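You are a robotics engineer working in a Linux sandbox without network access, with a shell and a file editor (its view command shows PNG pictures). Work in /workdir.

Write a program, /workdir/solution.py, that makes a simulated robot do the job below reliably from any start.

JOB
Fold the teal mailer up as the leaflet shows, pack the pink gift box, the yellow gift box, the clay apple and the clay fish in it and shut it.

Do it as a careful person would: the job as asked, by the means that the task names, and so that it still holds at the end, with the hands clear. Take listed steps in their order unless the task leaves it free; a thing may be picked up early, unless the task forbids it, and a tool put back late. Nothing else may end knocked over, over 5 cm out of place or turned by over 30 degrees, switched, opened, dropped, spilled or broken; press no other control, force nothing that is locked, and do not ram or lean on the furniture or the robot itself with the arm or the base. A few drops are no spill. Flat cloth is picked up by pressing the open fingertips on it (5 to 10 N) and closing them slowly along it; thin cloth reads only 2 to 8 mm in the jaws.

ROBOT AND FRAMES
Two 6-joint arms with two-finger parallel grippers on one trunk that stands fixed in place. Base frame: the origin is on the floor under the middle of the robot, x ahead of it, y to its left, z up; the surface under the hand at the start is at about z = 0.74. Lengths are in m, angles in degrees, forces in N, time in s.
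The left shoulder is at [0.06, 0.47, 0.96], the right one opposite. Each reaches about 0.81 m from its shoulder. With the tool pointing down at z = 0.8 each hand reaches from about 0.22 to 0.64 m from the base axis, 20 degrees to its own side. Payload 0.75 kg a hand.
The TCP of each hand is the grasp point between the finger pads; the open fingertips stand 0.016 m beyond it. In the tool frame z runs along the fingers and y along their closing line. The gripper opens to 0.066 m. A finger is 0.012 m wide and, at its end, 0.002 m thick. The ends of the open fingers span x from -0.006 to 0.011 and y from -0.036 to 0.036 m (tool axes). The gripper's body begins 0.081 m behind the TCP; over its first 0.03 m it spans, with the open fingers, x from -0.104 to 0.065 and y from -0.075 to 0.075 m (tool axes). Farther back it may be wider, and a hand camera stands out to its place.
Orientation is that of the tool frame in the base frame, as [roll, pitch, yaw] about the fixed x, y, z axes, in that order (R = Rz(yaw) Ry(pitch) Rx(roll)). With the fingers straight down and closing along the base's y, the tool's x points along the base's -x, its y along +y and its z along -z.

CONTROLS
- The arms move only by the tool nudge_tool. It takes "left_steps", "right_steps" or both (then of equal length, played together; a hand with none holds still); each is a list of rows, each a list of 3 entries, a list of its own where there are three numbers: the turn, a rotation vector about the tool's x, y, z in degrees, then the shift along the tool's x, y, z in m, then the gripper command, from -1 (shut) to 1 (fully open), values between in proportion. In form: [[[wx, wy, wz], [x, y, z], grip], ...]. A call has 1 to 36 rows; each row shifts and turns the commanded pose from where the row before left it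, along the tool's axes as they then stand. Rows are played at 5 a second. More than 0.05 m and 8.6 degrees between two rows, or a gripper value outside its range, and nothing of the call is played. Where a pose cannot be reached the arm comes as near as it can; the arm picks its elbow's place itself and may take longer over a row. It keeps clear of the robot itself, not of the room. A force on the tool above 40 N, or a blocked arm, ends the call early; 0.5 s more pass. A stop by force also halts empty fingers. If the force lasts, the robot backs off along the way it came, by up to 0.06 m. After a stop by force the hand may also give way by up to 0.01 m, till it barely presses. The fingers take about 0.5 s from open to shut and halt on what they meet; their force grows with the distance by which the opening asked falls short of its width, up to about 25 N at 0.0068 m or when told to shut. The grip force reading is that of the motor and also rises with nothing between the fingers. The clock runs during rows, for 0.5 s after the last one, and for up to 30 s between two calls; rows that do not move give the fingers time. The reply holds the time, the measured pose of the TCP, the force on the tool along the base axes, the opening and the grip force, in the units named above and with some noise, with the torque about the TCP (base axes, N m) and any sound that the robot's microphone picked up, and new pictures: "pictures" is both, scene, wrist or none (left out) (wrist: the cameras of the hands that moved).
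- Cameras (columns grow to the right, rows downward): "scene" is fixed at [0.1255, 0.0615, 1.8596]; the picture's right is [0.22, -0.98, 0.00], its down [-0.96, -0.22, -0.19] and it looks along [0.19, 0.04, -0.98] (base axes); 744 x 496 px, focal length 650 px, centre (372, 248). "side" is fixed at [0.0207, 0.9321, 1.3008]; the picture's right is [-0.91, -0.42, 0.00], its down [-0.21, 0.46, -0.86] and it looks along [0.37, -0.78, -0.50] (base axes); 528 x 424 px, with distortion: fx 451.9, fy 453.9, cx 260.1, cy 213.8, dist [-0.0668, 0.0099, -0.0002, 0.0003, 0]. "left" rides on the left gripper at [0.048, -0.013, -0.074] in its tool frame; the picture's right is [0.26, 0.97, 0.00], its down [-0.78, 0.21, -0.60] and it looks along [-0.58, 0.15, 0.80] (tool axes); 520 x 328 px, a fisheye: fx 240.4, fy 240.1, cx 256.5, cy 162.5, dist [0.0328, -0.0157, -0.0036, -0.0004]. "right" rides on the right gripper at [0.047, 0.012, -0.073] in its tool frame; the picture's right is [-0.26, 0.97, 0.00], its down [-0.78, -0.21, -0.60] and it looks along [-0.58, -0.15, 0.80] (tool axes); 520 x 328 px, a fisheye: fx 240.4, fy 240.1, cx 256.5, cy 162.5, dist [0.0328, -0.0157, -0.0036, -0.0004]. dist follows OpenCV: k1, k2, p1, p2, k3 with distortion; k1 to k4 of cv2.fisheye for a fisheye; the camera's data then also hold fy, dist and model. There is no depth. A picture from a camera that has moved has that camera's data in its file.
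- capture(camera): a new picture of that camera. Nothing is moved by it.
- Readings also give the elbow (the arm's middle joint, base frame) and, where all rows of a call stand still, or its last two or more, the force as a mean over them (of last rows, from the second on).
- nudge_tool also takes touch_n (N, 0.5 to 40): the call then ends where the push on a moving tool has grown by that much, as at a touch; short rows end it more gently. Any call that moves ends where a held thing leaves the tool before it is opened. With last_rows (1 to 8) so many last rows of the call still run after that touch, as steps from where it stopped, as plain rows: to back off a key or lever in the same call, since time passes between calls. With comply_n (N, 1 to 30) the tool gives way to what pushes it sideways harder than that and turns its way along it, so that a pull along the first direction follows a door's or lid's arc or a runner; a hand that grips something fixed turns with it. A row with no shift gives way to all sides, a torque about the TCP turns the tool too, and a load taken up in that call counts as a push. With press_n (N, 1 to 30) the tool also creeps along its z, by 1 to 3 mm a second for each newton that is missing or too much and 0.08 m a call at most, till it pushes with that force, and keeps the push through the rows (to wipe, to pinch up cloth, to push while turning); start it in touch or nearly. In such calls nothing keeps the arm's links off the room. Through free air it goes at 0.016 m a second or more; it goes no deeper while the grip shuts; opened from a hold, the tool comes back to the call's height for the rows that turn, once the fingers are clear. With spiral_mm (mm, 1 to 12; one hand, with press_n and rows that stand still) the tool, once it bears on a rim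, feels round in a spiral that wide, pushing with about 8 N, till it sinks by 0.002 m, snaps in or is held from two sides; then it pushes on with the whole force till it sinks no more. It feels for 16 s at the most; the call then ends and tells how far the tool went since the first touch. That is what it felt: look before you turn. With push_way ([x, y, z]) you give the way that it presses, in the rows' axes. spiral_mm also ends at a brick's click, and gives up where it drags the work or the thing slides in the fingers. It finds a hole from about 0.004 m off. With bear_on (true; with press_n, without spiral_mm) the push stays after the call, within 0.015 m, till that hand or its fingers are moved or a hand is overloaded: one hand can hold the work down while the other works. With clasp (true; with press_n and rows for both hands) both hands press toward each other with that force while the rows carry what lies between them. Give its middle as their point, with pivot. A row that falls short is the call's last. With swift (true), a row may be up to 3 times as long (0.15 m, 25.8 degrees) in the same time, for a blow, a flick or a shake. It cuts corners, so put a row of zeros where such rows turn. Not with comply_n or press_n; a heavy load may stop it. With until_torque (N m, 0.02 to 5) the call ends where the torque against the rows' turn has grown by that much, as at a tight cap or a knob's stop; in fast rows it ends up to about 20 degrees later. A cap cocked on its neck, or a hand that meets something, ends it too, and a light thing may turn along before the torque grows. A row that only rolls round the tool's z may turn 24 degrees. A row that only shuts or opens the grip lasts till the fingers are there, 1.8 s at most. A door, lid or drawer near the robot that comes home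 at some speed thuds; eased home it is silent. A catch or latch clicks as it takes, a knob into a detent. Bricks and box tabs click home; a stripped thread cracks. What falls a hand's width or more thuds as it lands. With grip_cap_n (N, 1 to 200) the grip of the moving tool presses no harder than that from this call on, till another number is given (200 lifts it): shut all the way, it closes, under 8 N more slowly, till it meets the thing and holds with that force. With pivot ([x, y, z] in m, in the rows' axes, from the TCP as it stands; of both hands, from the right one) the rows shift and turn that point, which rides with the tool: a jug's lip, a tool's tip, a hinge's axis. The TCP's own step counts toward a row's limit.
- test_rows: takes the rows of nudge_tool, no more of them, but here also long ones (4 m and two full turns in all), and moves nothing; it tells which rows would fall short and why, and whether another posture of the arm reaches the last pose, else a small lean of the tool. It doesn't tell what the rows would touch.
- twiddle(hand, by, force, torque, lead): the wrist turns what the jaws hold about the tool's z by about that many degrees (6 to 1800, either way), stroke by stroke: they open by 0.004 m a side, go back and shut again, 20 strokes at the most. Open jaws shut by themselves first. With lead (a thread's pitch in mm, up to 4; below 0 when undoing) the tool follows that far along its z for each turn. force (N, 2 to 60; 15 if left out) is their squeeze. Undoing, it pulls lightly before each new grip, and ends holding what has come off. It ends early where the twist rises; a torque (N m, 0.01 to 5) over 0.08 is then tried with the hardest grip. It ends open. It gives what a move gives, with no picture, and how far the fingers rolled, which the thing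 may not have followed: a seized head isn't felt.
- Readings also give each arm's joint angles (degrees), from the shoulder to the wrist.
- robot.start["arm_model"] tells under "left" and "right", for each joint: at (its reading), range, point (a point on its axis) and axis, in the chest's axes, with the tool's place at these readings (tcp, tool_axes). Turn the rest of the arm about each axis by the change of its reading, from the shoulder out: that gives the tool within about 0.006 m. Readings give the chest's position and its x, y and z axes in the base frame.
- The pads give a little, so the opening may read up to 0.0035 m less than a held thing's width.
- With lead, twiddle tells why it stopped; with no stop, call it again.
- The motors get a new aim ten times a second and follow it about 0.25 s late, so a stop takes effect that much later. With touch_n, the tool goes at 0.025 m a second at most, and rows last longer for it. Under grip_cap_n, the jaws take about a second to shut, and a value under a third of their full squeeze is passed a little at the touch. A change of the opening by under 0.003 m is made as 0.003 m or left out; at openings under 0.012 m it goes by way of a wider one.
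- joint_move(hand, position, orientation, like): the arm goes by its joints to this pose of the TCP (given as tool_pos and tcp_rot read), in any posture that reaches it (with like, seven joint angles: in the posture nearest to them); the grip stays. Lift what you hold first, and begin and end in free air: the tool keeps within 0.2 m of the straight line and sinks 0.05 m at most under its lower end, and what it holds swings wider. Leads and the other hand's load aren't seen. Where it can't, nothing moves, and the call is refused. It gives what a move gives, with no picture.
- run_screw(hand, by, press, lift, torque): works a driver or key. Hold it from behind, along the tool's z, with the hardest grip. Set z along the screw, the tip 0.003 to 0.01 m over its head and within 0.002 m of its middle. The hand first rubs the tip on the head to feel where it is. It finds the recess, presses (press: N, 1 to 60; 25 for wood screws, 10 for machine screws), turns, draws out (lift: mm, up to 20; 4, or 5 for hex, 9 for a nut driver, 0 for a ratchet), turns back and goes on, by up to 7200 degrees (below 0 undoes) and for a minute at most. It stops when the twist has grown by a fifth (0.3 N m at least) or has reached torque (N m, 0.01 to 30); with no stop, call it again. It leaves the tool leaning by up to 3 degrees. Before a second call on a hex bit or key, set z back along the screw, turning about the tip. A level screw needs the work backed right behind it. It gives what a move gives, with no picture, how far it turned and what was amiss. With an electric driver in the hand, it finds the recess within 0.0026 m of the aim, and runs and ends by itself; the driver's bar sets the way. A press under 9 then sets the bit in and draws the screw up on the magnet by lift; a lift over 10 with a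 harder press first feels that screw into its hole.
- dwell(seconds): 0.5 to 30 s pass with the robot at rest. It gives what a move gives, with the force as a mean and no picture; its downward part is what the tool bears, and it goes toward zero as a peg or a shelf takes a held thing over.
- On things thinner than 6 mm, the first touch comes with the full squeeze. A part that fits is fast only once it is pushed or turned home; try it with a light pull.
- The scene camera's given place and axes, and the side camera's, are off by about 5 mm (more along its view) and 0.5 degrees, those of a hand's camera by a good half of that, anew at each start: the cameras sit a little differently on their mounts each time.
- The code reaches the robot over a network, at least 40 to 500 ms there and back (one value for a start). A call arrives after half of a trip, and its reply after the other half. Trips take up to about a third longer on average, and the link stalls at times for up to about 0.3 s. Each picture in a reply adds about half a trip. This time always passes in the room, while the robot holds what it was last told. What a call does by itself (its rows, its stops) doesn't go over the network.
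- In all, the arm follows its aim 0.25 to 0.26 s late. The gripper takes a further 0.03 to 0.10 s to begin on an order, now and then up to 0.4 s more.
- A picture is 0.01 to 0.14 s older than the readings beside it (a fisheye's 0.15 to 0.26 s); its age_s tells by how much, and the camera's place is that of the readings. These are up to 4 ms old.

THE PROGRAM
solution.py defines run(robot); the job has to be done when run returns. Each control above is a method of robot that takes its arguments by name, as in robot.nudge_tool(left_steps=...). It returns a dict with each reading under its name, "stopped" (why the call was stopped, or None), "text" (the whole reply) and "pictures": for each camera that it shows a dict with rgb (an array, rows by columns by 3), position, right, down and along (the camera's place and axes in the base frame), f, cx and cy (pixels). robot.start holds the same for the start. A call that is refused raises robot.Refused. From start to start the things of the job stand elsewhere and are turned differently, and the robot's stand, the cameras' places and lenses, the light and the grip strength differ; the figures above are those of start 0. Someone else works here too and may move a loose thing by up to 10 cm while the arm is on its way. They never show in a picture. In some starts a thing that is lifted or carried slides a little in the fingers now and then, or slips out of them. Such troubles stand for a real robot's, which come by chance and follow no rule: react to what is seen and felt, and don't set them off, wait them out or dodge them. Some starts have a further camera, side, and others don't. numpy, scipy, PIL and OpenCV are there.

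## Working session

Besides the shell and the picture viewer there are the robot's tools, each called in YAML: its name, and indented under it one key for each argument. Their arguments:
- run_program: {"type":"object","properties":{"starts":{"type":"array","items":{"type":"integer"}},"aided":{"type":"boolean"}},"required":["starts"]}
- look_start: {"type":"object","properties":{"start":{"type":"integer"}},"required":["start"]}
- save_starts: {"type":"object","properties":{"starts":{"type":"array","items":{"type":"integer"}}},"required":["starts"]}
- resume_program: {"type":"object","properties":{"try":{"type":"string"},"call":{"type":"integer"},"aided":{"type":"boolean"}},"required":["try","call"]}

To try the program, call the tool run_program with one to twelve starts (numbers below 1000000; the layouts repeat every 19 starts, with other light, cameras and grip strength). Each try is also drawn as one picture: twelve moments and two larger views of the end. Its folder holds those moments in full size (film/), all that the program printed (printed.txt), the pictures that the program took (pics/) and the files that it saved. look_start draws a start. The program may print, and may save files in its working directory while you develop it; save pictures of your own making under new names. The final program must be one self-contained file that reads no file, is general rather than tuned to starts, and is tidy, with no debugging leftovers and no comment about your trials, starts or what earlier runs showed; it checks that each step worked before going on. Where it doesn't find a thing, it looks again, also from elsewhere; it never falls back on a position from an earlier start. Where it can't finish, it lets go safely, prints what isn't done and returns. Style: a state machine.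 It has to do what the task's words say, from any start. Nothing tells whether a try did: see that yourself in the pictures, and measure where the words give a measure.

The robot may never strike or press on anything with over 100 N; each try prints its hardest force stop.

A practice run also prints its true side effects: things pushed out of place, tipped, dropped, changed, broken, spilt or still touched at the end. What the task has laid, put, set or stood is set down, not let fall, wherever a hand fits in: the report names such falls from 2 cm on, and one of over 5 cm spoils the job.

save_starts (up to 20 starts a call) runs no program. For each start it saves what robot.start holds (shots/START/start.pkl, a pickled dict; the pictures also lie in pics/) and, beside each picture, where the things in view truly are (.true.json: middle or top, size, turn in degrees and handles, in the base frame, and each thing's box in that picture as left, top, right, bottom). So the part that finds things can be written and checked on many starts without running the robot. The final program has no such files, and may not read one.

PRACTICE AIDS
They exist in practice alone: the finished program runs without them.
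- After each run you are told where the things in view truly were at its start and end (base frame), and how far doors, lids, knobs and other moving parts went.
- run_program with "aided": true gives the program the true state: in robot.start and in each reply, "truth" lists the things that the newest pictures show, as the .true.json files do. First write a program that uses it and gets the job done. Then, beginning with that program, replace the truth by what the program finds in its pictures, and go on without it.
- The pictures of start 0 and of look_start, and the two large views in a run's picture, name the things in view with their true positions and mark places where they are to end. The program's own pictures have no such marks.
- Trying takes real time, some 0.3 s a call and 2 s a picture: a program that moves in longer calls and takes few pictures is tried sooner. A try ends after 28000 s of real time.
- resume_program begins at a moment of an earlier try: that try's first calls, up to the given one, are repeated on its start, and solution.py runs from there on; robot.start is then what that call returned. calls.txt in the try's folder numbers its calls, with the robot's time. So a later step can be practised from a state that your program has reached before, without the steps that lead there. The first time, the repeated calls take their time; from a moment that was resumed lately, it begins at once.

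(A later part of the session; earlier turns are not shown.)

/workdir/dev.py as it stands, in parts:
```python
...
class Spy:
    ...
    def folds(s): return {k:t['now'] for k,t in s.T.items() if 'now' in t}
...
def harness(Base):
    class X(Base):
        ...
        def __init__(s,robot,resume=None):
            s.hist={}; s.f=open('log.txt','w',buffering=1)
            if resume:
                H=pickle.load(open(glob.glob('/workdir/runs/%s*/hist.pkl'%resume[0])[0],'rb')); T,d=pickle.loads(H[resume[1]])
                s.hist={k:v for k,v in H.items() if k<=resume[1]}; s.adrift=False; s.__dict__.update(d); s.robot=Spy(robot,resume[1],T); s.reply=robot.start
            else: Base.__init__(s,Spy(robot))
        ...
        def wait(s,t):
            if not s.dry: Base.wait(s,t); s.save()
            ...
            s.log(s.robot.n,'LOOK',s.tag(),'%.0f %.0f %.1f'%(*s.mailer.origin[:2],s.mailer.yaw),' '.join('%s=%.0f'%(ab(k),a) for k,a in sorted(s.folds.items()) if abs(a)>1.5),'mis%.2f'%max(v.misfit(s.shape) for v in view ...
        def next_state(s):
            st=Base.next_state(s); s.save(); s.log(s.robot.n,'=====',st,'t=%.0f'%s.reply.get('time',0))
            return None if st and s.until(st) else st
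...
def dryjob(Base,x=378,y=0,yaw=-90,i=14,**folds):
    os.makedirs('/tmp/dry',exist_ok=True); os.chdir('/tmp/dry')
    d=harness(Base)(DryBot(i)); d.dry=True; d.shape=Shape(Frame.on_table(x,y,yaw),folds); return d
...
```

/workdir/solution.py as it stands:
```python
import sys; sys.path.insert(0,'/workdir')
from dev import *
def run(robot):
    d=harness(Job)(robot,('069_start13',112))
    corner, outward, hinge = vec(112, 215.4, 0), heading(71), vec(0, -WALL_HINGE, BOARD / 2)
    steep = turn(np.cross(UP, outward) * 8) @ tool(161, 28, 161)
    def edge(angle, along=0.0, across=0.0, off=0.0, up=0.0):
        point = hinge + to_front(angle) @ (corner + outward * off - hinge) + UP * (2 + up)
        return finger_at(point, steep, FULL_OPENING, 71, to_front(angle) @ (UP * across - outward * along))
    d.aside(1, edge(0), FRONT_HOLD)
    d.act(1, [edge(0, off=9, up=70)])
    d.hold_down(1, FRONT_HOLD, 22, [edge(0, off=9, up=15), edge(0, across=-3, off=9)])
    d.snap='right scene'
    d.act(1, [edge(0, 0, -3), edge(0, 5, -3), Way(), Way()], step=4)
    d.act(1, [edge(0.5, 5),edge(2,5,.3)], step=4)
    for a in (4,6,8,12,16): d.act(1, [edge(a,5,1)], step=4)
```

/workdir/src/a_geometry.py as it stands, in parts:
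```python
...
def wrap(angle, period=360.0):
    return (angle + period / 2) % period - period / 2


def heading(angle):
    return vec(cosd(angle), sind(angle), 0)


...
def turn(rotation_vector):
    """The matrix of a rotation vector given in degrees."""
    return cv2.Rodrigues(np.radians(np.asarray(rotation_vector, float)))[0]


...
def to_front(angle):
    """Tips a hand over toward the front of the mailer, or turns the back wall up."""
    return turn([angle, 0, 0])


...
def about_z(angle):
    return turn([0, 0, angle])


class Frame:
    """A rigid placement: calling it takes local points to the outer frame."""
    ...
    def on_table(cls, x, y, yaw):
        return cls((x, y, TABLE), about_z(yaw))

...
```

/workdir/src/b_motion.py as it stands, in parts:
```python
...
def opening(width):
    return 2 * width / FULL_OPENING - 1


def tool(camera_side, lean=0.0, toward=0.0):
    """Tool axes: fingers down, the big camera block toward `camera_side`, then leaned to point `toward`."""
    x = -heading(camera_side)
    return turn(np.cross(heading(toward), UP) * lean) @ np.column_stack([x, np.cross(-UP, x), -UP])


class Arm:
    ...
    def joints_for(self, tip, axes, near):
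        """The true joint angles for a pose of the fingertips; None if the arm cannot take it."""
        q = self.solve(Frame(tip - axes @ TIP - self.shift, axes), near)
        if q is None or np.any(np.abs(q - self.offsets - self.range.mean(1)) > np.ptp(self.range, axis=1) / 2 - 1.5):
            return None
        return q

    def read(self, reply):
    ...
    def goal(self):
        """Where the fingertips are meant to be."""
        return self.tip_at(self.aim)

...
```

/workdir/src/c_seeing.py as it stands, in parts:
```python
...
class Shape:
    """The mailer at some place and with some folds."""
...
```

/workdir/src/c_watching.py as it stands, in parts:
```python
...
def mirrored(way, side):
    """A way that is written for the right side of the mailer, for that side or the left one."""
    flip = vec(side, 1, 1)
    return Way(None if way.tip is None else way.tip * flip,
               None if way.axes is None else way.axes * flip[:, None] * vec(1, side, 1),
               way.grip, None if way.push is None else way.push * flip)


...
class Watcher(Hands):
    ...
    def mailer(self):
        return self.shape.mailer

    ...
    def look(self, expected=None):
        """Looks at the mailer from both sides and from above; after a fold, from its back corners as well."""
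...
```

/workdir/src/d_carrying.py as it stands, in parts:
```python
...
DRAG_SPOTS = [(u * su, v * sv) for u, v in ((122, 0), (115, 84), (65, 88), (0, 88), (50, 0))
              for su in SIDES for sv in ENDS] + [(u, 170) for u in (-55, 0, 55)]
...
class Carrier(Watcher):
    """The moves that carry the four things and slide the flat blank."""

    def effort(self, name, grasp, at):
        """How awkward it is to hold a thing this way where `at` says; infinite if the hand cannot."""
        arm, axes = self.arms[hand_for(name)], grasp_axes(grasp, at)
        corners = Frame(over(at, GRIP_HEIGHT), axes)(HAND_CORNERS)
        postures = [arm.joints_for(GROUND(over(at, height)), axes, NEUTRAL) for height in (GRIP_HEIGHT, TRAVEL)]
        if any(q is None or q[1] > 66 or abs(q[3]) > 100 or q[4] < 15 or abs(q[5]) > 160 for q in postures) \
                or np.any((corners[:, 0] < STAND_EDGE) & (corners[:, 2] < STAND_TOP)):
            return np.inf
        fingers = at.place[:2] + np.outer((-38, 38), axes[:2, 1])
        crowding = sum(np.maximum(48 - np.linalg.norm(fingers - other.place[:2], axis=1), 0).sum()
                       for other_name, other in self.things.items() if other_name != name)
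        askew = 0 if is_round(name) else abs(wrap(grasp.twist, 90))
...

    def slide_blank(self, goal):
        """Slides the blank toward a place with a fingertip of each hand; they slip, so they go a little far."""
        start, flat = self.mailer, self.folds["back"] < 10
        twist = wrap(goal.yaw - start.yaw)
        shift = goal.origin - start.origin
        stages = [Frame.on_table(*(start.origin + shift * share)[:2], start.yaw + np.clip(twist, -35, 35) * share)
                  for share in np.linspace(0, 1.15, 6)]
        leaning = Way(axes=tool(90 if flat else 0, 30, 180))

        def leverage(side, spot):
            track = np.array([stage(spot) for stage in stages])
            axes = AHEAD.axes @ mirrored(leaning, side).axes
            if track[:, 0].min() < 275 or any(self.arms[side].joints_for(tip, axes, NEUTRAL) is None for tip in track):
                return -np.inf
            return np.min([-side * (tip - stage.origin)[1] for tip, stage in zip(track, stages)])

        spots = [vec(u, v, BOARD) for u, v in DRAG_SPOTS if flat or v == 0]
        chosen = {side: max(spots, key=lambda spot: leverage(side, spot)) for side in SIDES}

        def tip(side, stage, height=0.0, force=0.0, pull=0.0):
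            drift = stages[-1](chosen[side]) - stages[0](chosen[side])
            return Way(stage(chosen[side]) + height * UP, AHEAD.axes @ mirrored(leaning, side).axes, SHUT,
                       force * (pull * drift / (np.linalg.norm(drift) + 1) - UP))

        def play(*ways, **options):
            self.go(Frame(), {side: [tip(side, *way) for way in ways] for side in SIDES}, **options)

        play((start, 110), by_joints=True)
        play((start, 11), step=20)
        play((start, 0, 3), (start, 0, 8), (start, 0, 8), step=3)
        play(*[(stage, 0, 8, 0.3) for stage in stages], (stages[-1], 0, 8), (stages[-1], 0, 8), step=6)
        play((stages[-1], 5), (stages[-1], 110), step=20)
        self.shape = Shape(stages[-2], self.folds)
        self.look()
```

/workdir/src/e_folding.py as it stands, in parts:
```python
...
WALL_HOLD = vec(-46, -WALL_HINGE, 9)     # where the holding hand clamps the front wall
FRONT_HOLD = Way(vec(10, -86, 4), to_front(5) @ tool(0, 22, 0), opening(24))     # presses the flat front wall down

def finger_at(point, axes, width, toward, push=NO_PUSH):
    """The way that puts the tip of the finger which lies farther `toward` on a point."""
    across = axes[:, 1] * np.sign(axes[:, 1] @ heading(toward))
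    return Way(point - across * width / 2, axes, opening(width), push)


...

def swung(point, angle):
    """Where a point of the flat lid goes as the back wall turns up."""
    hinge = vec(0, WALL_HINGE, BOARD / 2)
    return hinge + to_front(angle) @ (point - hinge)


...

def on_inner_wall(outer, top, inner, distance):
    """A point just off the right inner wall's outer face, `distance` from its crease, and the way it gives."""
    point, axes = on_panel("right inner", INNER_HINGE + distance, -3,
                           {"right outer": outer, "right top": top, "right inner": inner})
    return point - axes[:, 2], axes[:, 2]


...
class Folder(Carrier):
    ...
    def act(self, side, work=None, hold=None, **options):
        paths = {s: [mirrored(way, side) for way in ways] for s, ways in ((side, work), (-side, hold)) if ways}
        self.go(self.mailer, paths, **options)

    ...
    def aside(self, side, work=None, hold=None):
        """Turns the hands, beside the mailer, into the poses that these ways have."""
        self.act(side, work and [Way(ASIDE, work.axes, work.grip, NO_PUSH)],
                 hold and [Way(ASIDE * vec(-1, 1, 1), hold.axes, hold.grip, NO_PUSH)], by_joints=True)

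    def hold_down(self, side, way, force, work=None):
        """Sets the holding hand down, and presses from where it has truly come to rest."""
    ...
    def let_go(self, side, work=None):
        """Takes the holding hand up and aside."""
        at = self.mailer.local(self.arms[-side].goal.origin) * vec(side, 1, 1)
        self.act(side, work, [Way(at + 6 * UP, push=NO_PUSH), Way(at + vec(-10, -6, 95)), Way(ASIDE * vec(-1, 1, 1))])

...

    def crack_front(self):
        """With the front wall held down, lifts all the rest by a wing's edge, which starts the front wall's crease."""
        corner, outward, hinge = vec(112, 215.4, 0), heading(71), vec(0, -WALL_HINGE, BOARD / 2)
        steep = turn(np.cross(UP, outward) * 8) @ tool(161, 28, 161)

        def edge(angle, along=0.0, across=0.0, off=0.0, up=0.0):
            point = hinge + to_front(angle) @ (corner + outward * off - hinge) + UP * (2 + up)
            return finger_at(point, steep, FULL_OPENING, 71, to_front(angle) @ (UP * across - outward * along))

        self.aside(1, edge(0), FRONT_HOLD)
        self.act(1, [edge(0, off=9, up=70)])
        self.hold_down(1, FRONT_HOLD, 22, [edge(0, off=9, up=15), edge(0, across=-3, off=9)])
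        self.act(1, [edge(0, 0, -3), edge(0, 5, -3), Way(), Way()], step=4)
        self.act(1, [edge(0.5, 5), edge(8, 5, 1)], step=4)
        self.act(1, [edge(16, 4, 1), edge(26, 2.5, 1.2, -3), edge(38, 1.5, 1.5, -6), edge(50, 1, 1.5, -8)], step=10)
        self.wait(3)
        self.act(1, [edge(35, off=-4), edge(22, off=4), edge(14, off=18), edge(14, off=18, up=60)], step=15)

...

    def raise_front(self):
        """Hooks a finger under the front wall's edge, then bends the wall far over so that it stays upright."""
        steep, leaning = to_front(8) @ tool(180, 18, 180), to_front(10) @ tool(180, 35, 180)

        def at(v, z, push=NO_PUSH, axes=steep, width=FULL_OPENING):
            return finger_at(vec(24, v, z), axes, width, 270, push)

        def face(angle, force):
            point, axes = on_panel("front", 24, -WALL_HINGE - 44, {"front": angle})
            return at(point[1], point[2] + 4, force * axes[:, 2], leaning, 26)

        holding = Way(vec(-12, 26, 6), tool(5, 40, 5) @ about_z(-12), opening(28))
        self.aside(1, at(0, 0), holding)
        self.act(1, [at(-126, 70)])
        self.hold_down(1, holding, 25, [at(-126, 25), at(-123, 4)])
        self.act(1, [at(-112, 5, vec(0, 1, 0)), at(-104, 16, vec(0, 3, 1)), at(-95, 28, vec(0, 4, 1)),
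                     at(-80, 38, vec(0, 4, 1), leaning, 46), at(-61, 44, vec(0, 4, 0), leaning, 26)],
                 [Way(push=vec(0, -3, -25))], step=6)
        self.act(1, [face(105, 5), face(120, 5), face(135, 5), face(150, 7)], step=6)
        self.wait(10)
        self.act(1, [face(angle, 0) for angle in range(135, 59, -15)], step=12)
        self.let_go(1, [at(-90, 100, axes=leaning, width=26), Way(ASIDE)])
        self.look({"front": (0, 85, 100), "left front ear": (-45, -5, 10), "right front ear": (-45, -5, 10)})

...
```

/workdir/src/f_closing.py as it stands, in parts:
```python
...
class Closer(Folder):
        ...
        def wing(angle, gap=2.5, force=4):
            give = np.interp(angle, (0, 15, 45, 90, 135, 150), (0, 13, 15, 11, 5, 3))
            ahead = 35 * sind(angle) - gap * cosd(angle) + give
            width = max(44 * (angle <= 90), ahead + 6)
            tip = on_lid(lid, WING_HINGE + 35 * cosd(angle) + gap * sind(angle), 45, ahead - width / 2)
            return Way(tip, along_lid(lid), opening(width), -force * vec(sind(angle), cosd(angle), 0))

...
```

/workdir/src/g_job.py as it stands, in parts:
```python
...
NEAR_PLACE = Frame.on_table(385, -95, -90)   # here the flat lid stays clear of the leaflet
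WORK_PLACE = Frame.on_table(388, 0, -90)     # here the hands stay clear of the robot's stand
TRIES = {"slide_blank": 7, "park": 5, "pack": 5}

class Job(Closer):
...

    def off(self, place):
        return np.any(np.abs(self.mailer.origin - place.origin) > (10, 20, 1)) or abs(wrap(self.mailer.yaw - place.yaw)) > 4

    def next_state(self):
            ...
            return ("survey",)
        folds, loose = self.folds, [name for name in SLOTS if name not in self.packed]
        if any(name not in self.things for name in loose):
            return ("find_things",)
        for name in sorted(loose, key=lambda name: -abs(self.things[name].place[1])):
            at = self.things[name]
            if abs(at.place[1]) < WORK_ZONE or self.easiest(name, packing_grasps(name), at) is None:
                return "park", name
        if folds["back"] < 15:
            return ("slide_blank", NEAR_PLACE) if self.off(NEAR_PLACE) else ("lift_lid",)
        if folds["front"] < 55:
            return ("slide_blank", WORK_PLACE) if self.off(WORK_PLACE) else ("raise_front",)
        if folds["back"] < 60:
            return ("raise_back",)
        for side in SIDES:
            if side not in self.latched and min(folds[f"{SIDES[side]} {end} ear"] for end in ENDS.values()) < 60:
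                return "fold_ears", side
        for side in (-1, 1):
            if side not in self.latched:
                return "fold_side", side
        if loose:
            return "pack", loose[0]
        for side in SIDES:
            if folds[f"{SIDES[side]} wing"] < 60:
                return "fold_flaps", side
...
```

resume_program:
  try: "069_start13"
  call: 112
  aided: true

```text
start 13: the program ran to its end; ended at 270 s after 27 calls; force stops 0; side effects: mailer front is still touched; mailer right dust is still touched; picture: runs/070_start13/film.png
truly, at the start (base frame, m): teal mailer middle [0.339, -0.133, 0.741], turned -66.0 degrees; pink gift box middle [0.314, -0.388, 0.749], turned 128.0 degrees; teal mailer inside top [0.343, -0.131, 0.743], turned -66.0 degrees; yellow gift box middle [0.644, -0.231, 0.749], turned -106.0 degrees; clay apple middle [0.549, 0.138, 0.749], turned 109.0 degrees; clay fish middle [0.344, 0.101, 0.75], turned 175.0 degrees; teal mailer left back ear middle [0.371, 0.009, 0.741], turned to 0.0 degrees (shut 90.0, open 0.0); teal mailer left wall top middle [0.276, 0.009, 0.741], turned to 0.0 degrees (shut 90.0, open 0.0); teal mailer left inner wall middle [0.262, 0.039, 0.741], turned to 0.0 degrees (shut 90.0, open 0.0); teal mailer left outer wall middle [0.289, -0.021, 0.741], turned to -0.0 degrees (shut 90.0, open 0.0); teal mailer left lid wing middle [0.458, 0.034, 0.741], turned to 0.0 degrees (shut 90.0, open 0.0); teal mailer back wall middle [0.42, -0.097, 0.741], turned to -0.0 degrees (shut 90.0, open 0.0); teal mailer right inner wall middle [0.416, -0.305, 0.741], turned to 0.0 degrees (shut 90.0, open 0.0); teal mailer left front ear middle [0.212, -0.063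, 0.741], turned to -0.0 degrees (shut 90.0, open 0.0); teal mailer right wall top middle [0.403, -0.275, 0.741], turned to 0.0 degrees (shut 90.0, open 0.0); teal mailer right outer wall middle [0.389, -0.245, 0.741], turned to -0.0 degrees (shut 90.0, open 0.0)
truly, at the end (base frame, m): teal mailer middle [0.379, -0.103, 0.748], turned -86.0 degrees; pink gift box middle [0.314, -0.388, 0.749], turned 128.0 degrees; teal mailer inside top [0.383, -0.103, 0.75], turned -86.0 degrees; yellow gift box middle [0.384, -0.46, 0.749], turned -180.0 degrees; clay apple middle [0.321, 0.406, 0.749], turned -174.0 degrees; clay fish middle [0.458, 0.406, 0.75], turned -151.0 degrees; teal mailer front wall middle [0.291, -0.109, 0.742], turned to 5.9 degrees (shut 90.0, open 0.0); teal mailer right lid wing middle [0.554, -0.196, 0.793], turned to 7.3 degrees (shut 90.0, open 0.0); teal mailer right back ear middle [0.472, -0.214, 0.761], turned to 0.0 degrees (shut 90.0, open 0.0); teal mailer right front ear middle [0.299, -0.224, 0.742], turned to 0.0 degrees (shut 90.0, open 0.0); teal mailer lid middle [0.548, -0.093, 0.79], turned to 7.3 degrees (shut 90.0, open 0.0); teal mailer left front ear middle [0.285, 0.007, 0.742], turned to 0.0 degrees (shut 90.0, open 0.0); teal mailer tuck flap middle [0.625, -0.088, 0.82], turned to -0.0 degrees (shut 90.0, open 0.0); teal mailer right outer wall middle [0.386, -0.226, 0.748], turned to 0.3 degrees (shut 90.0, open 0.0); teal mailer left outer wall middle [0.371, 0.02, 0.748], turned to 0.3 degrees (shut 90.0, open 0.0); teal mailer back wall middle [0.466, -0.098, 0.761], turned to 8.3 degrees (shut 90.0, open 0.0)
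truly, parts that move: teal mailer left back ear turns from 90 (shut) to 0 (open) degrees: 0 at the start, 0 to 0 on the way, 0 at the end; teal mailer left wall top turns from 90 (shut) to 0 (open) degrees: 0 at the start, 0 to 0.1 on the way, 0.1 at the end; teal mailer left inner wall turns from 90 (shut) to 0 (open) degrees: 0 at the start, 0 to 0 on the way, -0 at the end; teal mailer left outer wall turns from 90 (shut) to 0 (open) degrees: -0 at the start, -0 to 0.3 on the way, 0.3 at the end; teal mailer left lid wing turns from 90 (shut) to 0 (open) degrees: 0 at the start, 0 to 0 on the way, 0 at the end; teal mailer back wall turns from 90 (shut) to 0 (open) degrees: -0 at the start, -0 to 8.3 on the way, 8.3 at the end; teal mailer right inner wall turns from 90 (shut) to 0 (open) degrees: 0 at the start, 0 to 0 on the way, -0 at the end; teal mailer left front ear turns from 90 (shut) to 0 (open) degrees: -0 at the start, -0 to -0 on the way, 0 at the end
```

```bash
cd /workdir && cut -c1-190 runs/070_start13/log.txt; ./pv right 3 0.9 070 1
```

```text
113 run:10 R[239,-20,128] e[-1,0,-2] F[0,1,-3] w66 L[-241,-22,129] e[-1,-2,-1] F[-1,-1,-2] w24  
114 run:11 R[105,192,74] e[0,-1,-2] F[2,-6,0] w66  
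115 run:12 L[7,-93,97] e[-3,-1,-2] F[-6,-2,0] w24  
116 run:12 R[104,196,11] e[0,3,4] F[5,-11,10] w65 L[7,-86,14] e[-3,0,-1] F[-8,-4,-1] w24  
117 run:12 L[10,-84,8] e[0,2,4] F[-2,-1,7] w24  
118 run:12 L[10,-84,8] e[0,0,0] F[7,3,23] w24  
119 run:14 R[103,188,10] e[2,4,3] F[5,-3,7] w66 | M[379,-103,742] y-86 t0   
122 run:15 R[103,185,13] e[2,1,-3] F[1,11,-2] w66 | M[379,-103,742] y-86 t0   
125 run:16 R[103,185,23] e[2,1,-3] F[1,10,-1] w66 | M[379,-103,742] y-86 t1 K=2 L=2 rw=2  
128 run:16 R[103,184,32] e[2,1,-3] F[0,12,-1] w66 | M[379,-103,742] y-86 t1 K=4 F=1 L=4 rw=3  
131 run:16 R[103,183,43] e[2,0,-2] F[2,7,-1] w66 | M[379,-103,743] y-86 t2 K=5 F=2 L=4 rw=4  
134 run:16 R[103,179,60] e[2,0,-4] F[2,6,-2] w66 | M[379,-103,745] y-86 t4 K=7 F=4 L=6 rw=6  
137 run:16 R[103,175,76] e[2,0,-6] F[1,14,-2] w66 | M[379,-103,748] y-86 t6 K=8 F=6 L=7 rw=7  
```

View /workdir/view/right.png

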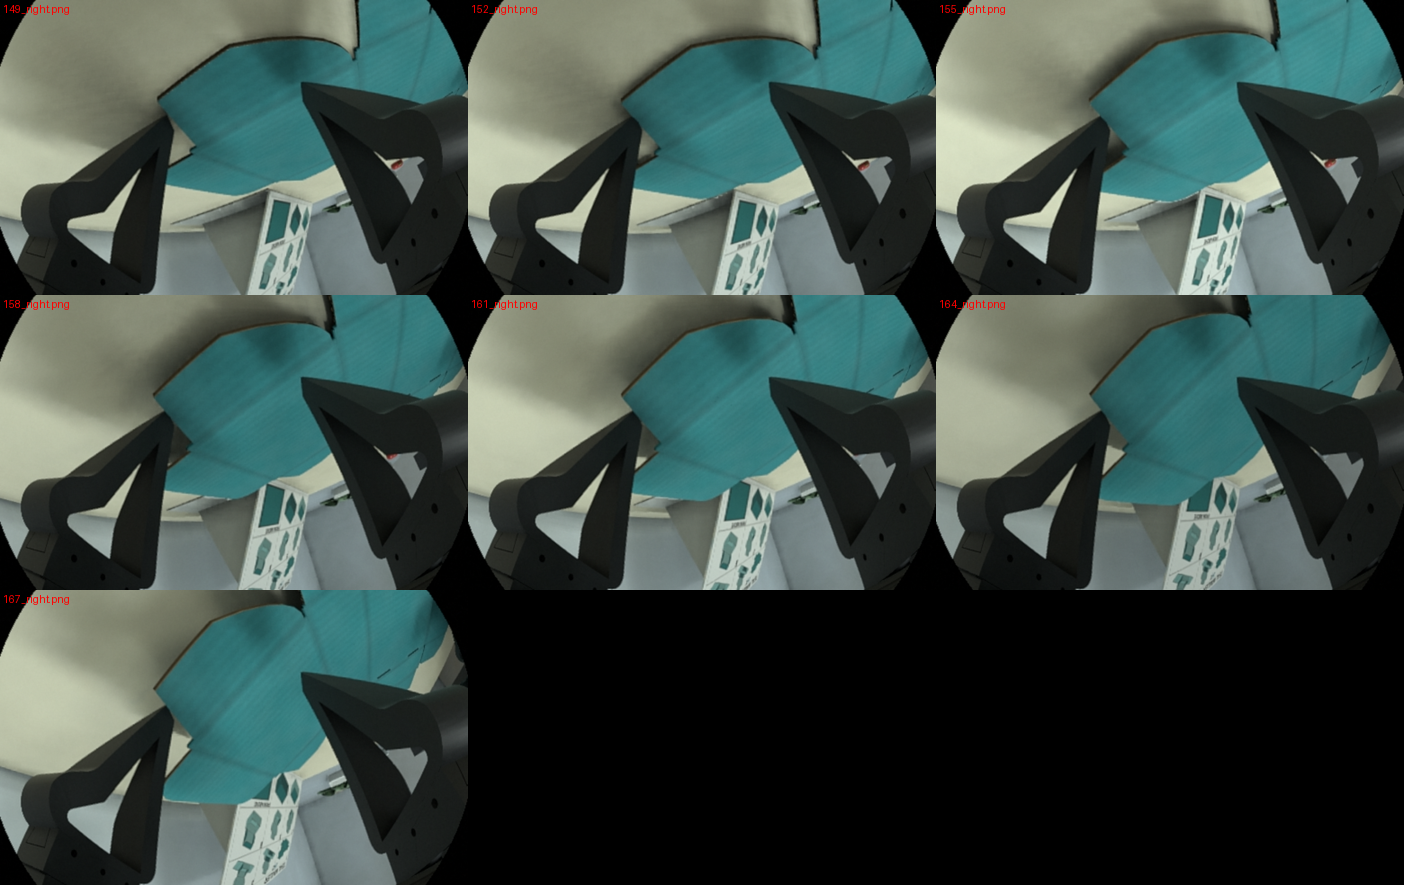

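```bash
cd /workdir && ls -t | head -40; grep -rn "215.4" --include=*.py --include=*.bak . | grep -v "^./src\|^./solution" | cut -c1-200 | head; ls runs/068_start3 | head -30; ls /tmp/bash_jobs*/ | tail -3
```

```text
runs
solution.py
__pycache__
src
t8.py
dev.py
t12.py
t11.py
t10.py
t9.py
st
t7.py
t6.py
t1.py
view
t5.py
t4.py
t3.py
dev_old.py
t2.py
dr
pl
opt.py
an4.py
dev2.py
lib.py
hand.py
an3.py
an2.py
kin.py
an1.py
vis.py
pv
lg
sheet.py
shots
pics
start0
./runs/070_start13/solution.py:5:    corner, outward, hinge = vec(112, 215.4, 0), heading(71), vec(0, -WALL_HINGE, BOARD / 2)
./runs/032_start14/solution.py:6:    d.mv('up',{-1:[Way(V(-138,-12,30),push=Z),Way(V(-170,-12,100))],1:[Way(V(215,40,150))]})
cal021.pkl
calls.txt
film
film.png
hist.pkl
log.txt
look057.pkl
look066.pkl
look075.pkl
look094.pkl
look103.pkl
look114.pkl
look123.pkl
look137.pkl
look156.pkl
look175.pkl
pics
printed.txt
solution.py
13e35217ee55
```

```bash
cd /workdir && sed -n 80,88p runs/068_start3/calls.txt | cut -c1-300; grep -n "wing" runs/029_start14/solution.py runs/030_start14/solution.py runs/06[4-7]*/solution.py | cut -c1-220 | head; sed -n 1,14p runs/029_start14/solution.py | cut -c1-260; grep -rl "215.4" /tmp/bash_jobs*/ 2>/dev/null | head; ls __pycache__
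```

```text
80 174.5 s nudge_tool
81 176.1 s nudge_tool
82 178.3 s nudge_tool
83 185.5 s nudge_tool
84 189.7 s nudge_tool
85 192.7 s nudge_tool
86 194.7 s nudge_tool
87 197.9 s nudge_tool
88 203.9 s nudge_tool
import sys; sys.path.insert(0,'/workdir')
from dev import *
def run(robot):
    d=D(robot,14,('028',27)); d.re(); d.v['fo']={'front':83}
    R={s:tool(90,25,90+90*s) for s in SIDES}
    d.mv('up',{-1:[Way(V(0,35,90),push=Z)],1:[Way(V(100,-40,130))]})
    d.mv('over',{s:[Way(V(s*125,10,100),R[s],SHUT)] for s in SIDES},by_joints=True)
    d.mv('dn',{s:[Way(V(s*125,10,15)),Way(V(s*125,10,3),push=V(0,0,-4))] for s in SIDES},step=15); d.chk()
    d.F=Frame.on_table(325,0,-90)
    d.mv('drag',{s:[Way(V(s*125,10,3),R[s],push=V(0,-3,-4))] for s in SIDES},step=10)
    d.mv('up',{s:[Way(V(s*125,10,90),push=Z)] for s in SIDES},cap='scene'); d.re()
    n=heading(71); F=9; c=V(105,217.8,0)
    R=turn(np.cross(-n,UP)*8)@tool(161,20,161); H=V(0,59,1.5)
    def at(a,p): return H+turn([a,0,0])@(p-H)
dev.cpython-313.pyc
dev2.cpython-313.pyc
kin.cpython-313.pyc
lib.cpython-313.pyc
```

```bash
cd /workdir && git init -q 2>/dev/null; printf 'runs\nshots\nview\npics\nstart0\n__pycache__\n' > .gitignore; git add -A >/dev/null 2>&1; git -c user.name=a -c user.email=a@b commit -qm "state after run 070" ; sed -n 15,30p runs/029_start14/solution.py | cut -c1-300; cut -c1-200 runs/029_start14/log.txt | tail -14
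```

```text
    f=lambda p,R=R:p+trailing(R,251)+V(0,0,2)
    d.mv('a',{-1:[Way(V(35,5,90),tool(0,35,0),opening(44))],1:[Way(f(c+n*9+UP*70),R,OPEN)]},by_joints=True)
    d.mv('dn',{-1:[Way(V(35,5,20)),Way(V(35,5,6),push=V(0,0,-22))],1:[Way(f(c+n*9+UP*15)),Way(f(c+n*9),push=V(0,0,-2))]},step=20); d.chk()
    d.mv('in',{1:[Way(f(c)),Way(push=-n*F-UP*2),Way(),Way()],-1:[Way(),Way(),Way(push=n*4-22*UP)]},step=4,cap='right')
    edge=lambda a,F,T:Way(f(at(a,c)),push=turn([a,0,0])@(-n*F+UP*T))
    d.mv('lift',{1:[edge(0.5,F,0),edge(12,F,2),edge(20,F,2)]},step=3,cap='right'); d.chk({'back':20})
    d.mv('lift',{1:[edge(35,F,2)]},step=4,cap='right')
    d.mv('off',{1:[edge(20,5,0),Way(f(at(14,c+n*10)),push=Z)],-1:[Way(push=V(0,0,-20))]},step=6,cap='right'); d.chk({'back':12})
if __name__=='__main__': dry(run)
29 over R[125,9,99] e[0,-1,-1] F[1,-2,-1] w0 L[-124,11,102] e[1,1,2] F[3,4,0] w0  
30 dn R[124,9,3] e[-1,-1,0] F[2,-4,4] w0 L[-124,11,4] e[1,1,1] F[-2,-4,6] w0  
      R: fin+1/ro:1 fin-1/ro:1 fin-1/table:2 fin+1/table:3  L: fin+1/lo:-0 fin-1/lo:1 fin+1/table:2 fin-1/table:3  q [38, 37, 102, 40, 32, 3] [38, 34, 107, 43, 29, 3]
31 drag R[123,8,3] e[-2,-2,0] F[0,2,2] w0 L[-124,11,4] e[1,1,1] F[2,2,3] w0  
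32 up R[126,10,91] e[1,0,1] F[3,-4,-2] w0 L[-125,10,91] e[0,0,1] F[-2,-2,-1] w0 | M[336,5,742] y-88 t0   
34 a L[32,5,87] e[-3,0,-3] F[-4,-3,-2] w44 R[97,195,75] e[-1,0,-2] F[3,-5,-1] w66  
35 dn L[33,7,7] e[-2,2,1] F[-8,-4,29] w44 R[96,194,7] e[-1,-1,0] F[3,-3,2] w66  
      R: fin-1/table:-0 fin+1/rw:5  L: fin+1/B:1 fin-1/B:1 fin+1/table:3 fin-1/table:3  q [33, 61, 50, 22, 60, -48] [54, 44, 89, 51, 25, -77]
36 in R[93,187,6] e[-2,0,0] F[2,9,2] w66 L[33,7,7] e[-2,2,1] F[-9,-9,28] w44 | M[337,3,741] y-88 t0 F=82  
38 lift R[93,178,58] e[-1,0,-3] F[-2,17,0] w66 | M[337,3,741] y-88 t0 K=11 F=82 L=12 rw=6  
      R: fin-1/rw:-1  L: fin+1/B:1 fin-1/B:1 fin+1/table:3 fin-1/table:3  q [34, 52, 57, 21, 62, -46] [54, 44, 89, 51, 25, -77]
40 lift R[93,153,93] e[-2,-6,-5] F[6,3,1] w66 | M[337,3,741] y-88 t0 K=10 F=82 L=37 rw=8  
42 off R[97,192,45] e[0,1,-2] F[0,1,-1] w66 L[33,7,7] e[-2,2,1] F[-6,-1,24] w44 | M[337,3,741] y-88 t0 F=82 L=14 rw=1  
      R:   L: fin+1/B:1 fin-1/B:1 fin+1/table:3 fin-1/table:3  q [33, 56, 52, 21, 63, -47] [54, 44, 89, 51, 25, -77]bash: git: command not found
```

```bash
cd /workdir && cat > bk <<'EOF'
#!/bin/bash
# keeps a copy of src under the number of the next run
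n=$(( 10#$(ls /workdir/runs | tail -1 | cut -c1-3) + 1 )); mkdir -p /workdir/bak/$n; cp /workdir/src/*.py /workdir/dev.py /workdir/bak/$n/; echo "next run $n"
EOF
chmod +x bk; rm -f .gitignore; ./st 069_start9 | grep -aE "SEE|  T" | cut -c1-60 | paste - - ; grep -aE "slide_blan" runs/069_start9/log.txt | sed -n '/^91/,/^108/p' | cut -c1-150
```

```text
72 SEE 395 -85 -163.9  mis0.00 	   T M[399 -90] y-164  t=162
81 SEE 395 -85 -131.7  mis0.00 	   T M[398 -90] y-132  t=184
90 SEE 393 -90 -98.6  mis0.00 	   T M[397 -95] y-99  t=206
99 SEE 392 -90 -96.9 F=-2 mis0.00 	   T M[396 -95] y-97  t=225
108 SEE 392 -90 -96.2  mis0.00 	   T M[395 -96] y-96  t=244
117 SEE 391 -91 -95.8  mis0.00 	   T M[394 -96] y-96  t=262
126 SEE 391 -91 -95.4  mis0.00 	   T M[394 -97] y-95  t=281
91 slide_blan:184 R[377,-211,852] e[2,0,-1] F[1,0,-1] w0 L[414,31,852] e[2,0,-1] F[-2,2,-2] w0  
92 slide_blan:185 R[377,-210,752] e[2,0,-2] F[-3,-1,-1] w0 L[414,27,755] e[2,-4,1] F[3,-4,0] w0  
93 slide_blan:186 R[378,-209,743] e[3,1,0] F[0,-2,10] w0 L[412,27,745] e[1,-4,2] F[-3,3,11] w0  
94 slide_blan:187 R[381,-209,743] e[-6,9,0] F[-4,2,11] w0 L[394,29,746] e[13,3,3] F[2,0,7] w0  
95 slide_blan:188 R[386,-217,852] e[0,0,-1] F[-4,-1,-2] w0 L[382,26,850] e[1,-1,-3] F[-1,2,-1] w0  
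96 slide_blan:190 R[239,-29,180] e[-1,1,0] F[0,2,0] w66 L[-237,-30,181] e[3,0,1] F[1,1,-1] w66  
99 LOOK slide_blan:190 392 -90 -96.9 F=-2 mis0.00 
99 ===== ('slide_blank', <dev.Frame object at 0x7fb657d46fd0>) t=225
100 slide_blan:184 R[378,-212,850] e[1,0,-3] F[0,1,-2] w0 L[410,30,851] e[3,-1,-2] F[1,0,0] w0  
101 slide_blan:185 R[378,-211,753] e[1,1,-1] F[-2,-2,-1] w0 L[409,28,754] e[2,-3,0] F[0,0,-1] w0  
102 slide_blan:186 R[380,-210,743] e[3,2,0] F[-1,-1,10] w0 L[410,27,746] e[3,-4,3] F[-2,2,12] w0  
103 slide_blan:187 R[381,-210,743] e[-5,8,0] F[-5,0,12] w0 L[394,29,746] e[13,2,3] F[0,3,9] w0  
104 slide_blan:188 R[384,-217,852] e[-2,1,-1] F[1,0,0] w0 L[384,25,850] e[2,-1,-3] F[4,-5,-2] w0  
105 slide_blan:190 R[239,-30,180] e[-1,0,0] F[0,1,0] w66 L[-237,-29,182] e[3,1,2] F[1,1,0] w66  
108 LOOK slide_blan:190 392 -90 -96.2  mis0.00 
```

```bash
cd /workdir && python3 - <<'EOF'
def sub(f,a,b,n=1):
    s=open(f).read(); assert a in s,(f,a); open(f,'w').write(s.replace(a,b,n))
def between(f,a,b,new):
    s=open(f).read(); i=s.index(a); j=s.index(b,i) if b else len(s); open(f,'w').write(s[:i]+new+s[j:])
f='src/d_carrying.py'
between(f,'    def slide_blank(',None,'''    def slide_blank(self, goal):
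        """Slides the blank toward a place with a fingertip of each hand; these lag, so they go a little far."""
        start, flat = self.mailer, self.folds["back"] < 10
        twist, shift = np.clip(wrap(goal.yaw - start.yaw), -40, 40), goal.origin - start.origin
        stages = [Frame.on_table(*(start.origin + shift * share)[:2], start.yaw + twist * share)
                  for share in np.linspace(0, 1, 6)]
        axes = {side: AHEAD.axes @ mirrored(Way(axes=tool(90 if flat else 0, 30, 180)), side).axes for side in SIDES}

        def leverage(side, spot):
            track = np.array([stage(spot) for stage in stages])
            if track[:, 0].min() < 280 or any(self.arms[side].joints_for(tip, axes[side], NEUTRAL) is None
                                              for tip in [*track, track[-1] + vec(20, 0, 0)]):
                return -np.inf
            return np.min([-side * (tip - stage.origin)[1] for tip, stage in zip(track, stages)])

        choice = [vec(u, v, BOARD) for u, v in DRAG_SPOTS if flat or v == 0]
        spots = {side: max(choice, key=lambda spot: leverage(side, spot)) for side in SIDES}
        drifts = {side: stages[-1](spot) - start(spot) for side, spot in spots.items()}
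        ahead = {side: drift / max(np.linalg.norm(drift), 6) for side, drift in drifts.items()}

        def tip(side, stage, height=0.0, force=0.0, pull=0.0):
            lead = ahead[side] * self.lag[side] * (stage is not start)
            return Way(stage(spots[side]) + lead + height * UP, axes[side], SHUT, force * (pull * ahead[side] - UP))

        def play(*ways, **options):
            self.go(Frame(), {side: [tip(side, *way) for way in ways] for side in SIDES}, **options)

        play((start, 110), by_joints=True)
        play((start, 11), step=20)
        play((start, 0, 3), (start, 0, 8), (start, 0, 8), step=3)
        play(*[(stage, 0, 8, 0.3) for stage in stages], (stages[-1], 0, 8), (stages[-1], 0, 8), step=6)
        play((stages[-1], 5), (stages[-1], 110), step=20)
        self.shape = Shape(stages[-1], self.folds)
        self.look()
        for side, spot in spots.items():
            self.lag[side] = np.clip(self.lag[side] + 0.6 * (stages[-1](spot) - self.mailer(spot)) @ ahead[side], 0, 25)
''')
sub(f,'''    """The moves that carry the four things and slide the flat blank."""
''','''    """The moves that carry the four things and slide the flat blank."""

    def __init__(self, robot):
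        super().__init__(robot)
        self.lag = dict.fromkeys(SIDES, 11.0)
''')
f='src/e_folding.py'
between(f,'def swung(','def on_inner_wall','''def swung(point, angle, end=1):
    """Where a point of the flat blank goes as all behind the back wall's hinge, or the front wall's, turns up."""
    hinge = vec(0, end * WALL_HINGE, BOARD / 2)
    return hinge + to_front(angle) @ (point - hinge)


def behind_wing(angle, u, force=0, under=None, end=1):
    """The way that lays one finger behind the wing, with the lid swung up by `angle`."""
    normal = to_front(angle) @ UP
    axes = tool(90, 50, 180) @ about_z(-min(angle, 100))
    under = 12 * max(0, 1 - angle / 90) if under is None else under
    tip = swung(vec(u, WALL_HINGE + 128, 0), angle, end) - normal * under + axes[:, 1] * FULL_OPENING / 2
    return Way(tip, axes, OPEN, normal * force)


''')
between(f,'    def crack_front(','    def raise_front(','''    def crease_lid(self):
        """Lifts a wing's edge by friction until the lid's crease gives, which leaves a gap under the wing."""
        corner, outward = vec(112, 215.4, 0), heading(71)
        steep = turn(np.cross(UP, outward) * 8) @ tool(161, 28, 161)

        def edge(angle, along=0.0, across=0.0, off=0.0, up=0.0):
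            point = swung(corner + outward * off, angle) + UP * (2 + up)
            return finger_at(point, steep, FULL_OPENING, 71, to_front(angle) @ (UP * across - outward * along))

        self.aside(1, edge(0), BASE_HOLD)
        self.act(1, [edge(0, off=9, up=70)])
        self.hold_down(1, BASE_HOLD, 25, [edge(0, off=9, up=15), edge(0, across=-3, off=9)])
        self.act(1, [edge(0, 0, -3), edge(0, 9, -2), Way(), Way()], [Way(), Way(push=4 * outward - 25 * UP)], step=4)
        self.act(1, [edge(0.5, 9), edge(12, 9, 2), edge(20, 9, 2), edge(33, 8, 2)], step=3)
        self.act(1, [edge(22, 3), edge(14, off=12), edge(14, off=18, up=70)], [Way(push=-20 * UP)], step=8)
        self.let_go(1, [Way(ASIDE)])
        self.look({"lid": (-3, 11, 40), "back": (-3, 0, 20)})

    def slip_under_wing(self, holding, force):
        """Holds the blank down, and slips a finger into the gap under the right wing."""
        self.aside(1, behind_wing(0, 155), holding)
        self.hold_down(1, holding, force, [behind_wing(0, 165, under=-70), behind_wing(0, 150, under=-15)])
        self.act(1, [behind_wing(0, 146, under=-1), behind_wing(0, 114, under=-1)], step=8)

    def crease_front(self):
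        """With the front wall held down, lifts all the rest by a wing, which leaves a gap under that wall."""
        self.slip_under_wing(FRONT_HOLD, 22)
        self.act(1, [behind_wing(4, 104, 1, 2, -1), behind_wing(9, 96, 1, 6, -1)], step=6)
        self.act(1, [behind_wing(angle, 94, 1.5, 8, -1) for angle in (20, 30, 40, 52)], step=10)
        self.wait(4)
        self.act(1, [behind_wing(angle, u, 0, 8, -1) for angle, u in ((40, 98), (25, 106), (12, 125), (10, 175))], step=15)
        self.let_go(1, [behind_wing(10, 175, under=-60, end=-1), Way(ASIDE)])
        self.look({"front": (-3, 18, 50), "lid": (-3, 11, 40), "back": (-3, 0, 40)})

    def lift_lid(self):
        """Swings the lid up by a wing until the back wall's crease gives."""
        self.slip_under_wing(BASE_HOLD, 25)
        self.act(1, [behind_wing(6, 104, 1, 2), behind_wing(14, 96, 2)], step=6)
        self.act(1, [behind_wing(angle, u, 2.5) for angle, u in ((25, 94), (40, 96), (55, 102), (70, 108), (80, 110))],
                 step=8)
        self.act(1, [behind_wing(angle, u) for angle, u in ((65, 112), (50, 115), (35, 170))], step=14)
        self.let_go(1, [Way(ASIDE)])
        self.look({"back": (0, 30, 70), "lid": (-5, 11, 50)})

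''')
sub(f,'''FRONT_HOLD = Way(''','''BASE_HOLD = Way(vec(5, -20, 4), tool(0, 25, 0), opening(50))
FRONT_HOLD = Way(''')
f='src/g_job.py'
between(f,'    def off(','    def next_state','''    def off(self, place, reach, twist):
        """Whether the blank still has to be slid to a place; the longer that takes, the less exact it need be."""
        slack = 1 + 0.25 * max(self.tries["slide_blank", place] - 3, 0)
        return np.any(np.abs(self.mailer.origin - place.origin)[:2] > np.multiply(reach, slack)) \\
            or abs(wrap(self.mailer.yaw - place.yaw)) > twist * slack

''')
between(f,'        if folds["back"] < 15:','        if folds["back"] < 60','''        if folds["back"] < 15:
            if self.off(NEAR_PLACE, (10, 20), 6):
                return "slide_blank", NEAR_PLACE
            if folds["lid"] + folds["back"] < 6:
                return ("crease_lid",)
            return ("crease_front",) if folds["front"] < 8 else ("lift_lid",)
        if folds["front"] < 55:
            return ("slide_blank", WORK_PLACE) if self.off(WORK_PLACE, (10, 20), 4) else ("raise_front",)
''')
sub(f,'"slide_blank": 7','"slide_blank": 10')
sub('dev.py','s.adrift=False;','s.adrift=False; s.lag={1:11.,-1:11.};')
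EOF
cat > t13.py <<'EOF'
from dev import *
import sys
x,y,yaw=map(float,sys.argv[1:4])
d=dryjob(Job,x,y,yaw); d.look()
d.crease_lid(); d.crease_front(); d.lift_lid()
EOF
for p in "385 -95 -90" "395 -115 -84" "375 -75 -96" "395 -75 -84" "375 -115 -96"; do echo "# $p"; python3 t13.py $p 2>&1| grep -aE "hand|stand|joint|Trouble|Error|rail|d405|fish|body|forearm" | cut -c1-160; done
```

```text
# 385 -95 -90
# 395 -115 -84
crease_lid:117 L.joint/1:3@6 [7] [17, 61, 52, 32, 62, -72] [59, 66, 38, 13, 54, -31]
crease_lid:117 L.fin+1/B:-0@5 L.joint/1:2@5 [6] [59, 67, 38, 13, 53, -31]
crease_lid:117 L.fin+1/B:-0@0 L.joint/1:2@0 [4] [59, 67, 38, 13, 53, -31]
crease_lid:118 R.fin-1/rw:-2@6 L.fin+1/B:-0@0 L.joint/1:2@0 [7] [18, 59, 56, 32, 60, -72] [59, 67, 38, 13, 53, -31]
crease_lid:119 R.fin-1/rw:-2@1 L.fin+1/B:-0@0 L.joint/1:2@0 [33] [18, 45, 66, 31, 64, -69]
crease_lid:120 L.fin+1/B:-0@0 L.joint/1:2@0 [18] [17, 52, 47, 29, 75, -64] [59, 67, 38, 13, 53, -31]
crease_lid:121 L.fin+1/B:-0@0 L.joint/1:2@0 [21] [2, 9, 119, 35, 57, -94] [43, 15, 109, 26, 40, -59]
slip_under:128 R.fin-1/rw:-3@7 L.fin-1/F:-0@0 R.joint/1:6@7 [8] [12, 63, 53, 55, 69, -18]
crease_fro:133 R.fin-1/rw:-6@1 L.fin-1/F:-0@0 R.joint/1:6@0 [8] [14, 59, 57, 55, 68, -24]
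slip_under:127 L.joint/1:3@13 [16] [8, 61, 55, 54, 72, -19] [59, 66, 38, 13, 54, -31]
slip_under:127 L.fin+1/B:-0@5 L.joint/1:2@5 [6] [59, 67, 38, 13, 53, -31]
slip_under:127 L.fin+1/B:-0@0 L.joint/1:2@0 [4] [59, 67, 38, 13, 53, -31]
slip_under:128 R.fin-1/rw:-3@7 L.fin+1/B:-0@0 L.joint/1:2@0 R.joint/1:6@7 [8] [12, 63, 53, 55, 69, -18]
lift_lid:143 R.fin-1/rw:-6@1 L.fin+1/B:-0@0 L.joint/1:2@0 R.joint/1:6@0 [7] [14, 59, 58, 55, 67, -31]
lift_lid:144 L.fin+1/B:-0@0 L.joint/1:2@0 [24] [12, 27, 101, 59, 62, -108]
lift_lid:146 L.fin+1/B:-0@0 L.joint/1:2@0 [12] [6, 48, 72, 54, 71, -59]
lift_lid:147 L.fin+1/B:-0@0 L.joint/1:2@0 [19] [-8, 19, 117, 52, 71, -79] [43, 15, 109, 26, 40, -59]
# 375 -75 -96
slip_under:127 L.fin-1/F:-0@3 CMD-1.rail2/stand:4@2 CMD-1.rail/stand:5@2 [4] [65, 49, 75, 12, 35, -41]
slip_under:128 R.fin-1/rw:-3@6 L.fin-1/F:-0@0 CMD-1.rail2/stand:4@0 CMD-1.rail/stand:5@0 [7] [14, 50, 82, 67, 51, -27]
crease_fro:133 R.fin-1/rw:-6@1 L.fin-1/F:-0@0 CMD-1.rail2/stand:4@0 CMD-1.rail/stand:5@0 [8] [16, 46, 83, 66, 51, -31]
crease_fro:134 L.fin-1/F:-0@0 CMD-1.rail2/stand:4@0 CMD-1.rail/stand:5@0 [22] [21, 14, 106, 61, 51, -61]
crease_fro:136 L.fin-1/F:-0@0 CMD-1.rail2/stand:4@0 CMD-1.rail/stand:5@0 [18] [7, 42, 91, 65, 56, -40]
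crease_fro:137 L.fin-1/F:-0@0 CMD-1.rail2/stand:4@0 CMD-1.rail/stand:5@0 [20] [-1, 4, 141, 67, 56, -56] [36, 14, 109, 24, 44, -77]
# 395 -75 -84
crease_lid:117 R.joint/1:4@6 [7] [21, 65, 44, 31, 64, -66] [57, 56, 58, 16, 44, -37]
crease_lid:117 L.fin+1/B:-0@5 R.joint/1:4@0 [6] [57, 57, 58, 17, 43, -37]
crease_lid:117 L.fin+1/B:-0@0 R.joint/1:4@0 [4] [57, 57, 58, 17, 43, -37]
crease_lid:118 R.fin-1/rw:-2@5 L.fin+1/B:-0@0 R.joint/1:4@0 [7] [22, 62, 49, 31, 62, -67] [57, 57, 58, 17, 43, -37]
crease_lid:119 R.fin-1/rw:-2@1 L.fin+1/B:-0@0 R.joint/1:7@0 [33] [22, 48, 60, 30, 64, -64]
slip_under:127 R.joint/1:6@15 [16] [12, 63, 52, 54, 70, -16] [65, 52, 67, 4, 39, -22]
slip_under:127 L.fin-1/F:-0@5 R.joint/1:6@0 [6] [65, 53, 66, 4, 38, -22]
slip_under:127 L.fin-1/F:-0@1 R.joint/1:6@0 [4] [65, 53, 66, 4, 38, -22]
slip_under:128 R.fin-1/rw:-3@6 L.fin-1/F:-0@0 R.joint/1:3@6 [7] [16, 66, 48, 55, 67, -13]
crease_fro:133 R.fin-1/rw:-6@1 L.fin-1/F:-0@0 R.joint/1:3@0 [8] [18, 61, 51, 55, 67, -20]
slip_under:127 R.joint/1:6@15 [16] [12, 63, 52, 54, 70, -16] [57, 56, 58, 16, 44, -37]
slip_under:127 L.fin+1/B:-0@5 R.joint/1:6@0 [6] [57, 57, 58, 17, 43, -37]
slip_under:127 L.fin+1/B:-0@0 R.joint/1:6@0 [4] [57, 57, 58, 17, 43, -37]
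slip_under:128 R.fin-1/rw:-3@6 L.fin+1/B:-0@0 R.joint/1:3@6 [7] [16, 66, 48, 55, 67, -13]
lift_lid:143 R.fin-1/rw:-6@1 L.fin+1/B:-0@0 R.joint/1:3@0 [7] [18, 62, 52, 55, 66, -26]
lift_lid:144 L.fin+1/B:-0@0 R.joint/1:7@0 [24] [18, 29, 99, 61, 59, -105]
# 375 -115 -96
crease_lid:117 L.joint/1:5@6 [7] [15, 47, 81, 38, 45, -74] [59, 64, 42, 18, 55, -45]
crease_lid:117 L.fin+1/B:-0@5 L.joint/1:3@5 [6] [59, 66, 42, 18, 54, -46]
crease_lid:117 L.fin+1/B:-0@3 L.joint/1:3@3 [4] [59, 66, 42, 18, 54, -46]
crease_lid:118 R.fin-1/rw:-2@4 L.fin+1/B:-0@0 L.joint/1:3@0 [7] [16, 46, 84, 39, 44, -74] [59, 66, 42, 18, 54, -46]
crease_lid:119 R.fin-1/rw:-2@1 L.fin+1/B:-0@0 L.joint/1:3@0 [33] [17, 32, 89, 35, 49, -67]
crease_lid:120 L.fin+1/B:-0@0 L.joint/1:3@0 [18] [15, 36, 78, 31, 57, -63] [59, 66, 42, 18, 54, -46]
crease_lid:121 L.fin+1/B:-0@0 L.joint/1:3@0 [21] [4, -5, 138, 40, 47, -87] [38, 20, 101, 28, 49, -75]
slip_under:127 L.fin-1/F:-0@1 CMD-1.rail2/stand:5@2 CMD-1.rail/stand:5@2 [4] [67, 56, 60, 10, 42, -36]
slip_under:128 R.fin-1/rw:-3@7 L.fin-1/F:-0@0 CMD-1.rail2/stand:5@0 CMD-1.rail/stand:5@0 [8] [9, 49, 85, 66, 54, -30]
crease_fro:133 R.fin-1/rw:-6@1 L.fin-1/F:-0@0 CMD-1.rail2/stand:5@0 CMD-1.rail/stand:5@0 [8] [12, 45, 86, 65, 54, -35]
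crease_fro:134 L.fin-1/F:-0@0 CMD-1.rail2/stand:5@0 CMD-1.rail/stand:5@0 [22] [16, 12, 109, 60, 55, -66]
crease_fro:136 L.fin-1/F:-0@0 CMD-1.rail2/stand:5@0 CMD-1.rail/stand:5@0 [18] [2, 42, 92, 63, 59, -42]
crease_fro:137 L.fin-1/F:-0@0 CMD-1.rail2/stand:5@0 CMD-1.rail/stand:5@0 [20] [-10, 5, 140, 61, 61, -58] [40, 18, 103, 22, 44, -71]
slip_under:127 L.joint/1:5@13 [16] [5, 46, 88, 64, 57, -32] [59, 64, 42, 18, 55, -45]
slip_under:127 L.fin+1/B:-0@5 L.joint/1:3@5 [6] [59, 66, 42, 18, 54, -46]
slip_under:127 L.fin+1/B:-0@3 L.joint/1:3@3 [4] [59, 66, 42, 18, 54, -46]
slip_under:128 R.fin-1/rw:-3@7 L.fin+1/B:-0@0 L.joint/1:3@0 [8] [9, 49, 85, 66, 54, -30]
lift_lid:143 R.fin-1/rw:-6@1 L.fin+1/B:-0@0 L.joint/1:3@0 [7] [12, 46, 86, 66, 53, -42]
lift_lid:144 L.fin+1/B:-0@0 L.joint/1:3@0 [24] [13, 16, 120, 71, 50, -113]
lift_lid:146 L.fin+1/B:-0@0 L.joint/1:3@0 [12] [3, 34, 100, 63, 58, -68]
lift_lid:147 L.fin+1/B:-0@0 L.joint/1:3@0 [19] [-10, 5, 140, 61, 61, -83] [38, 20, 101, 28, 49, -75]
```

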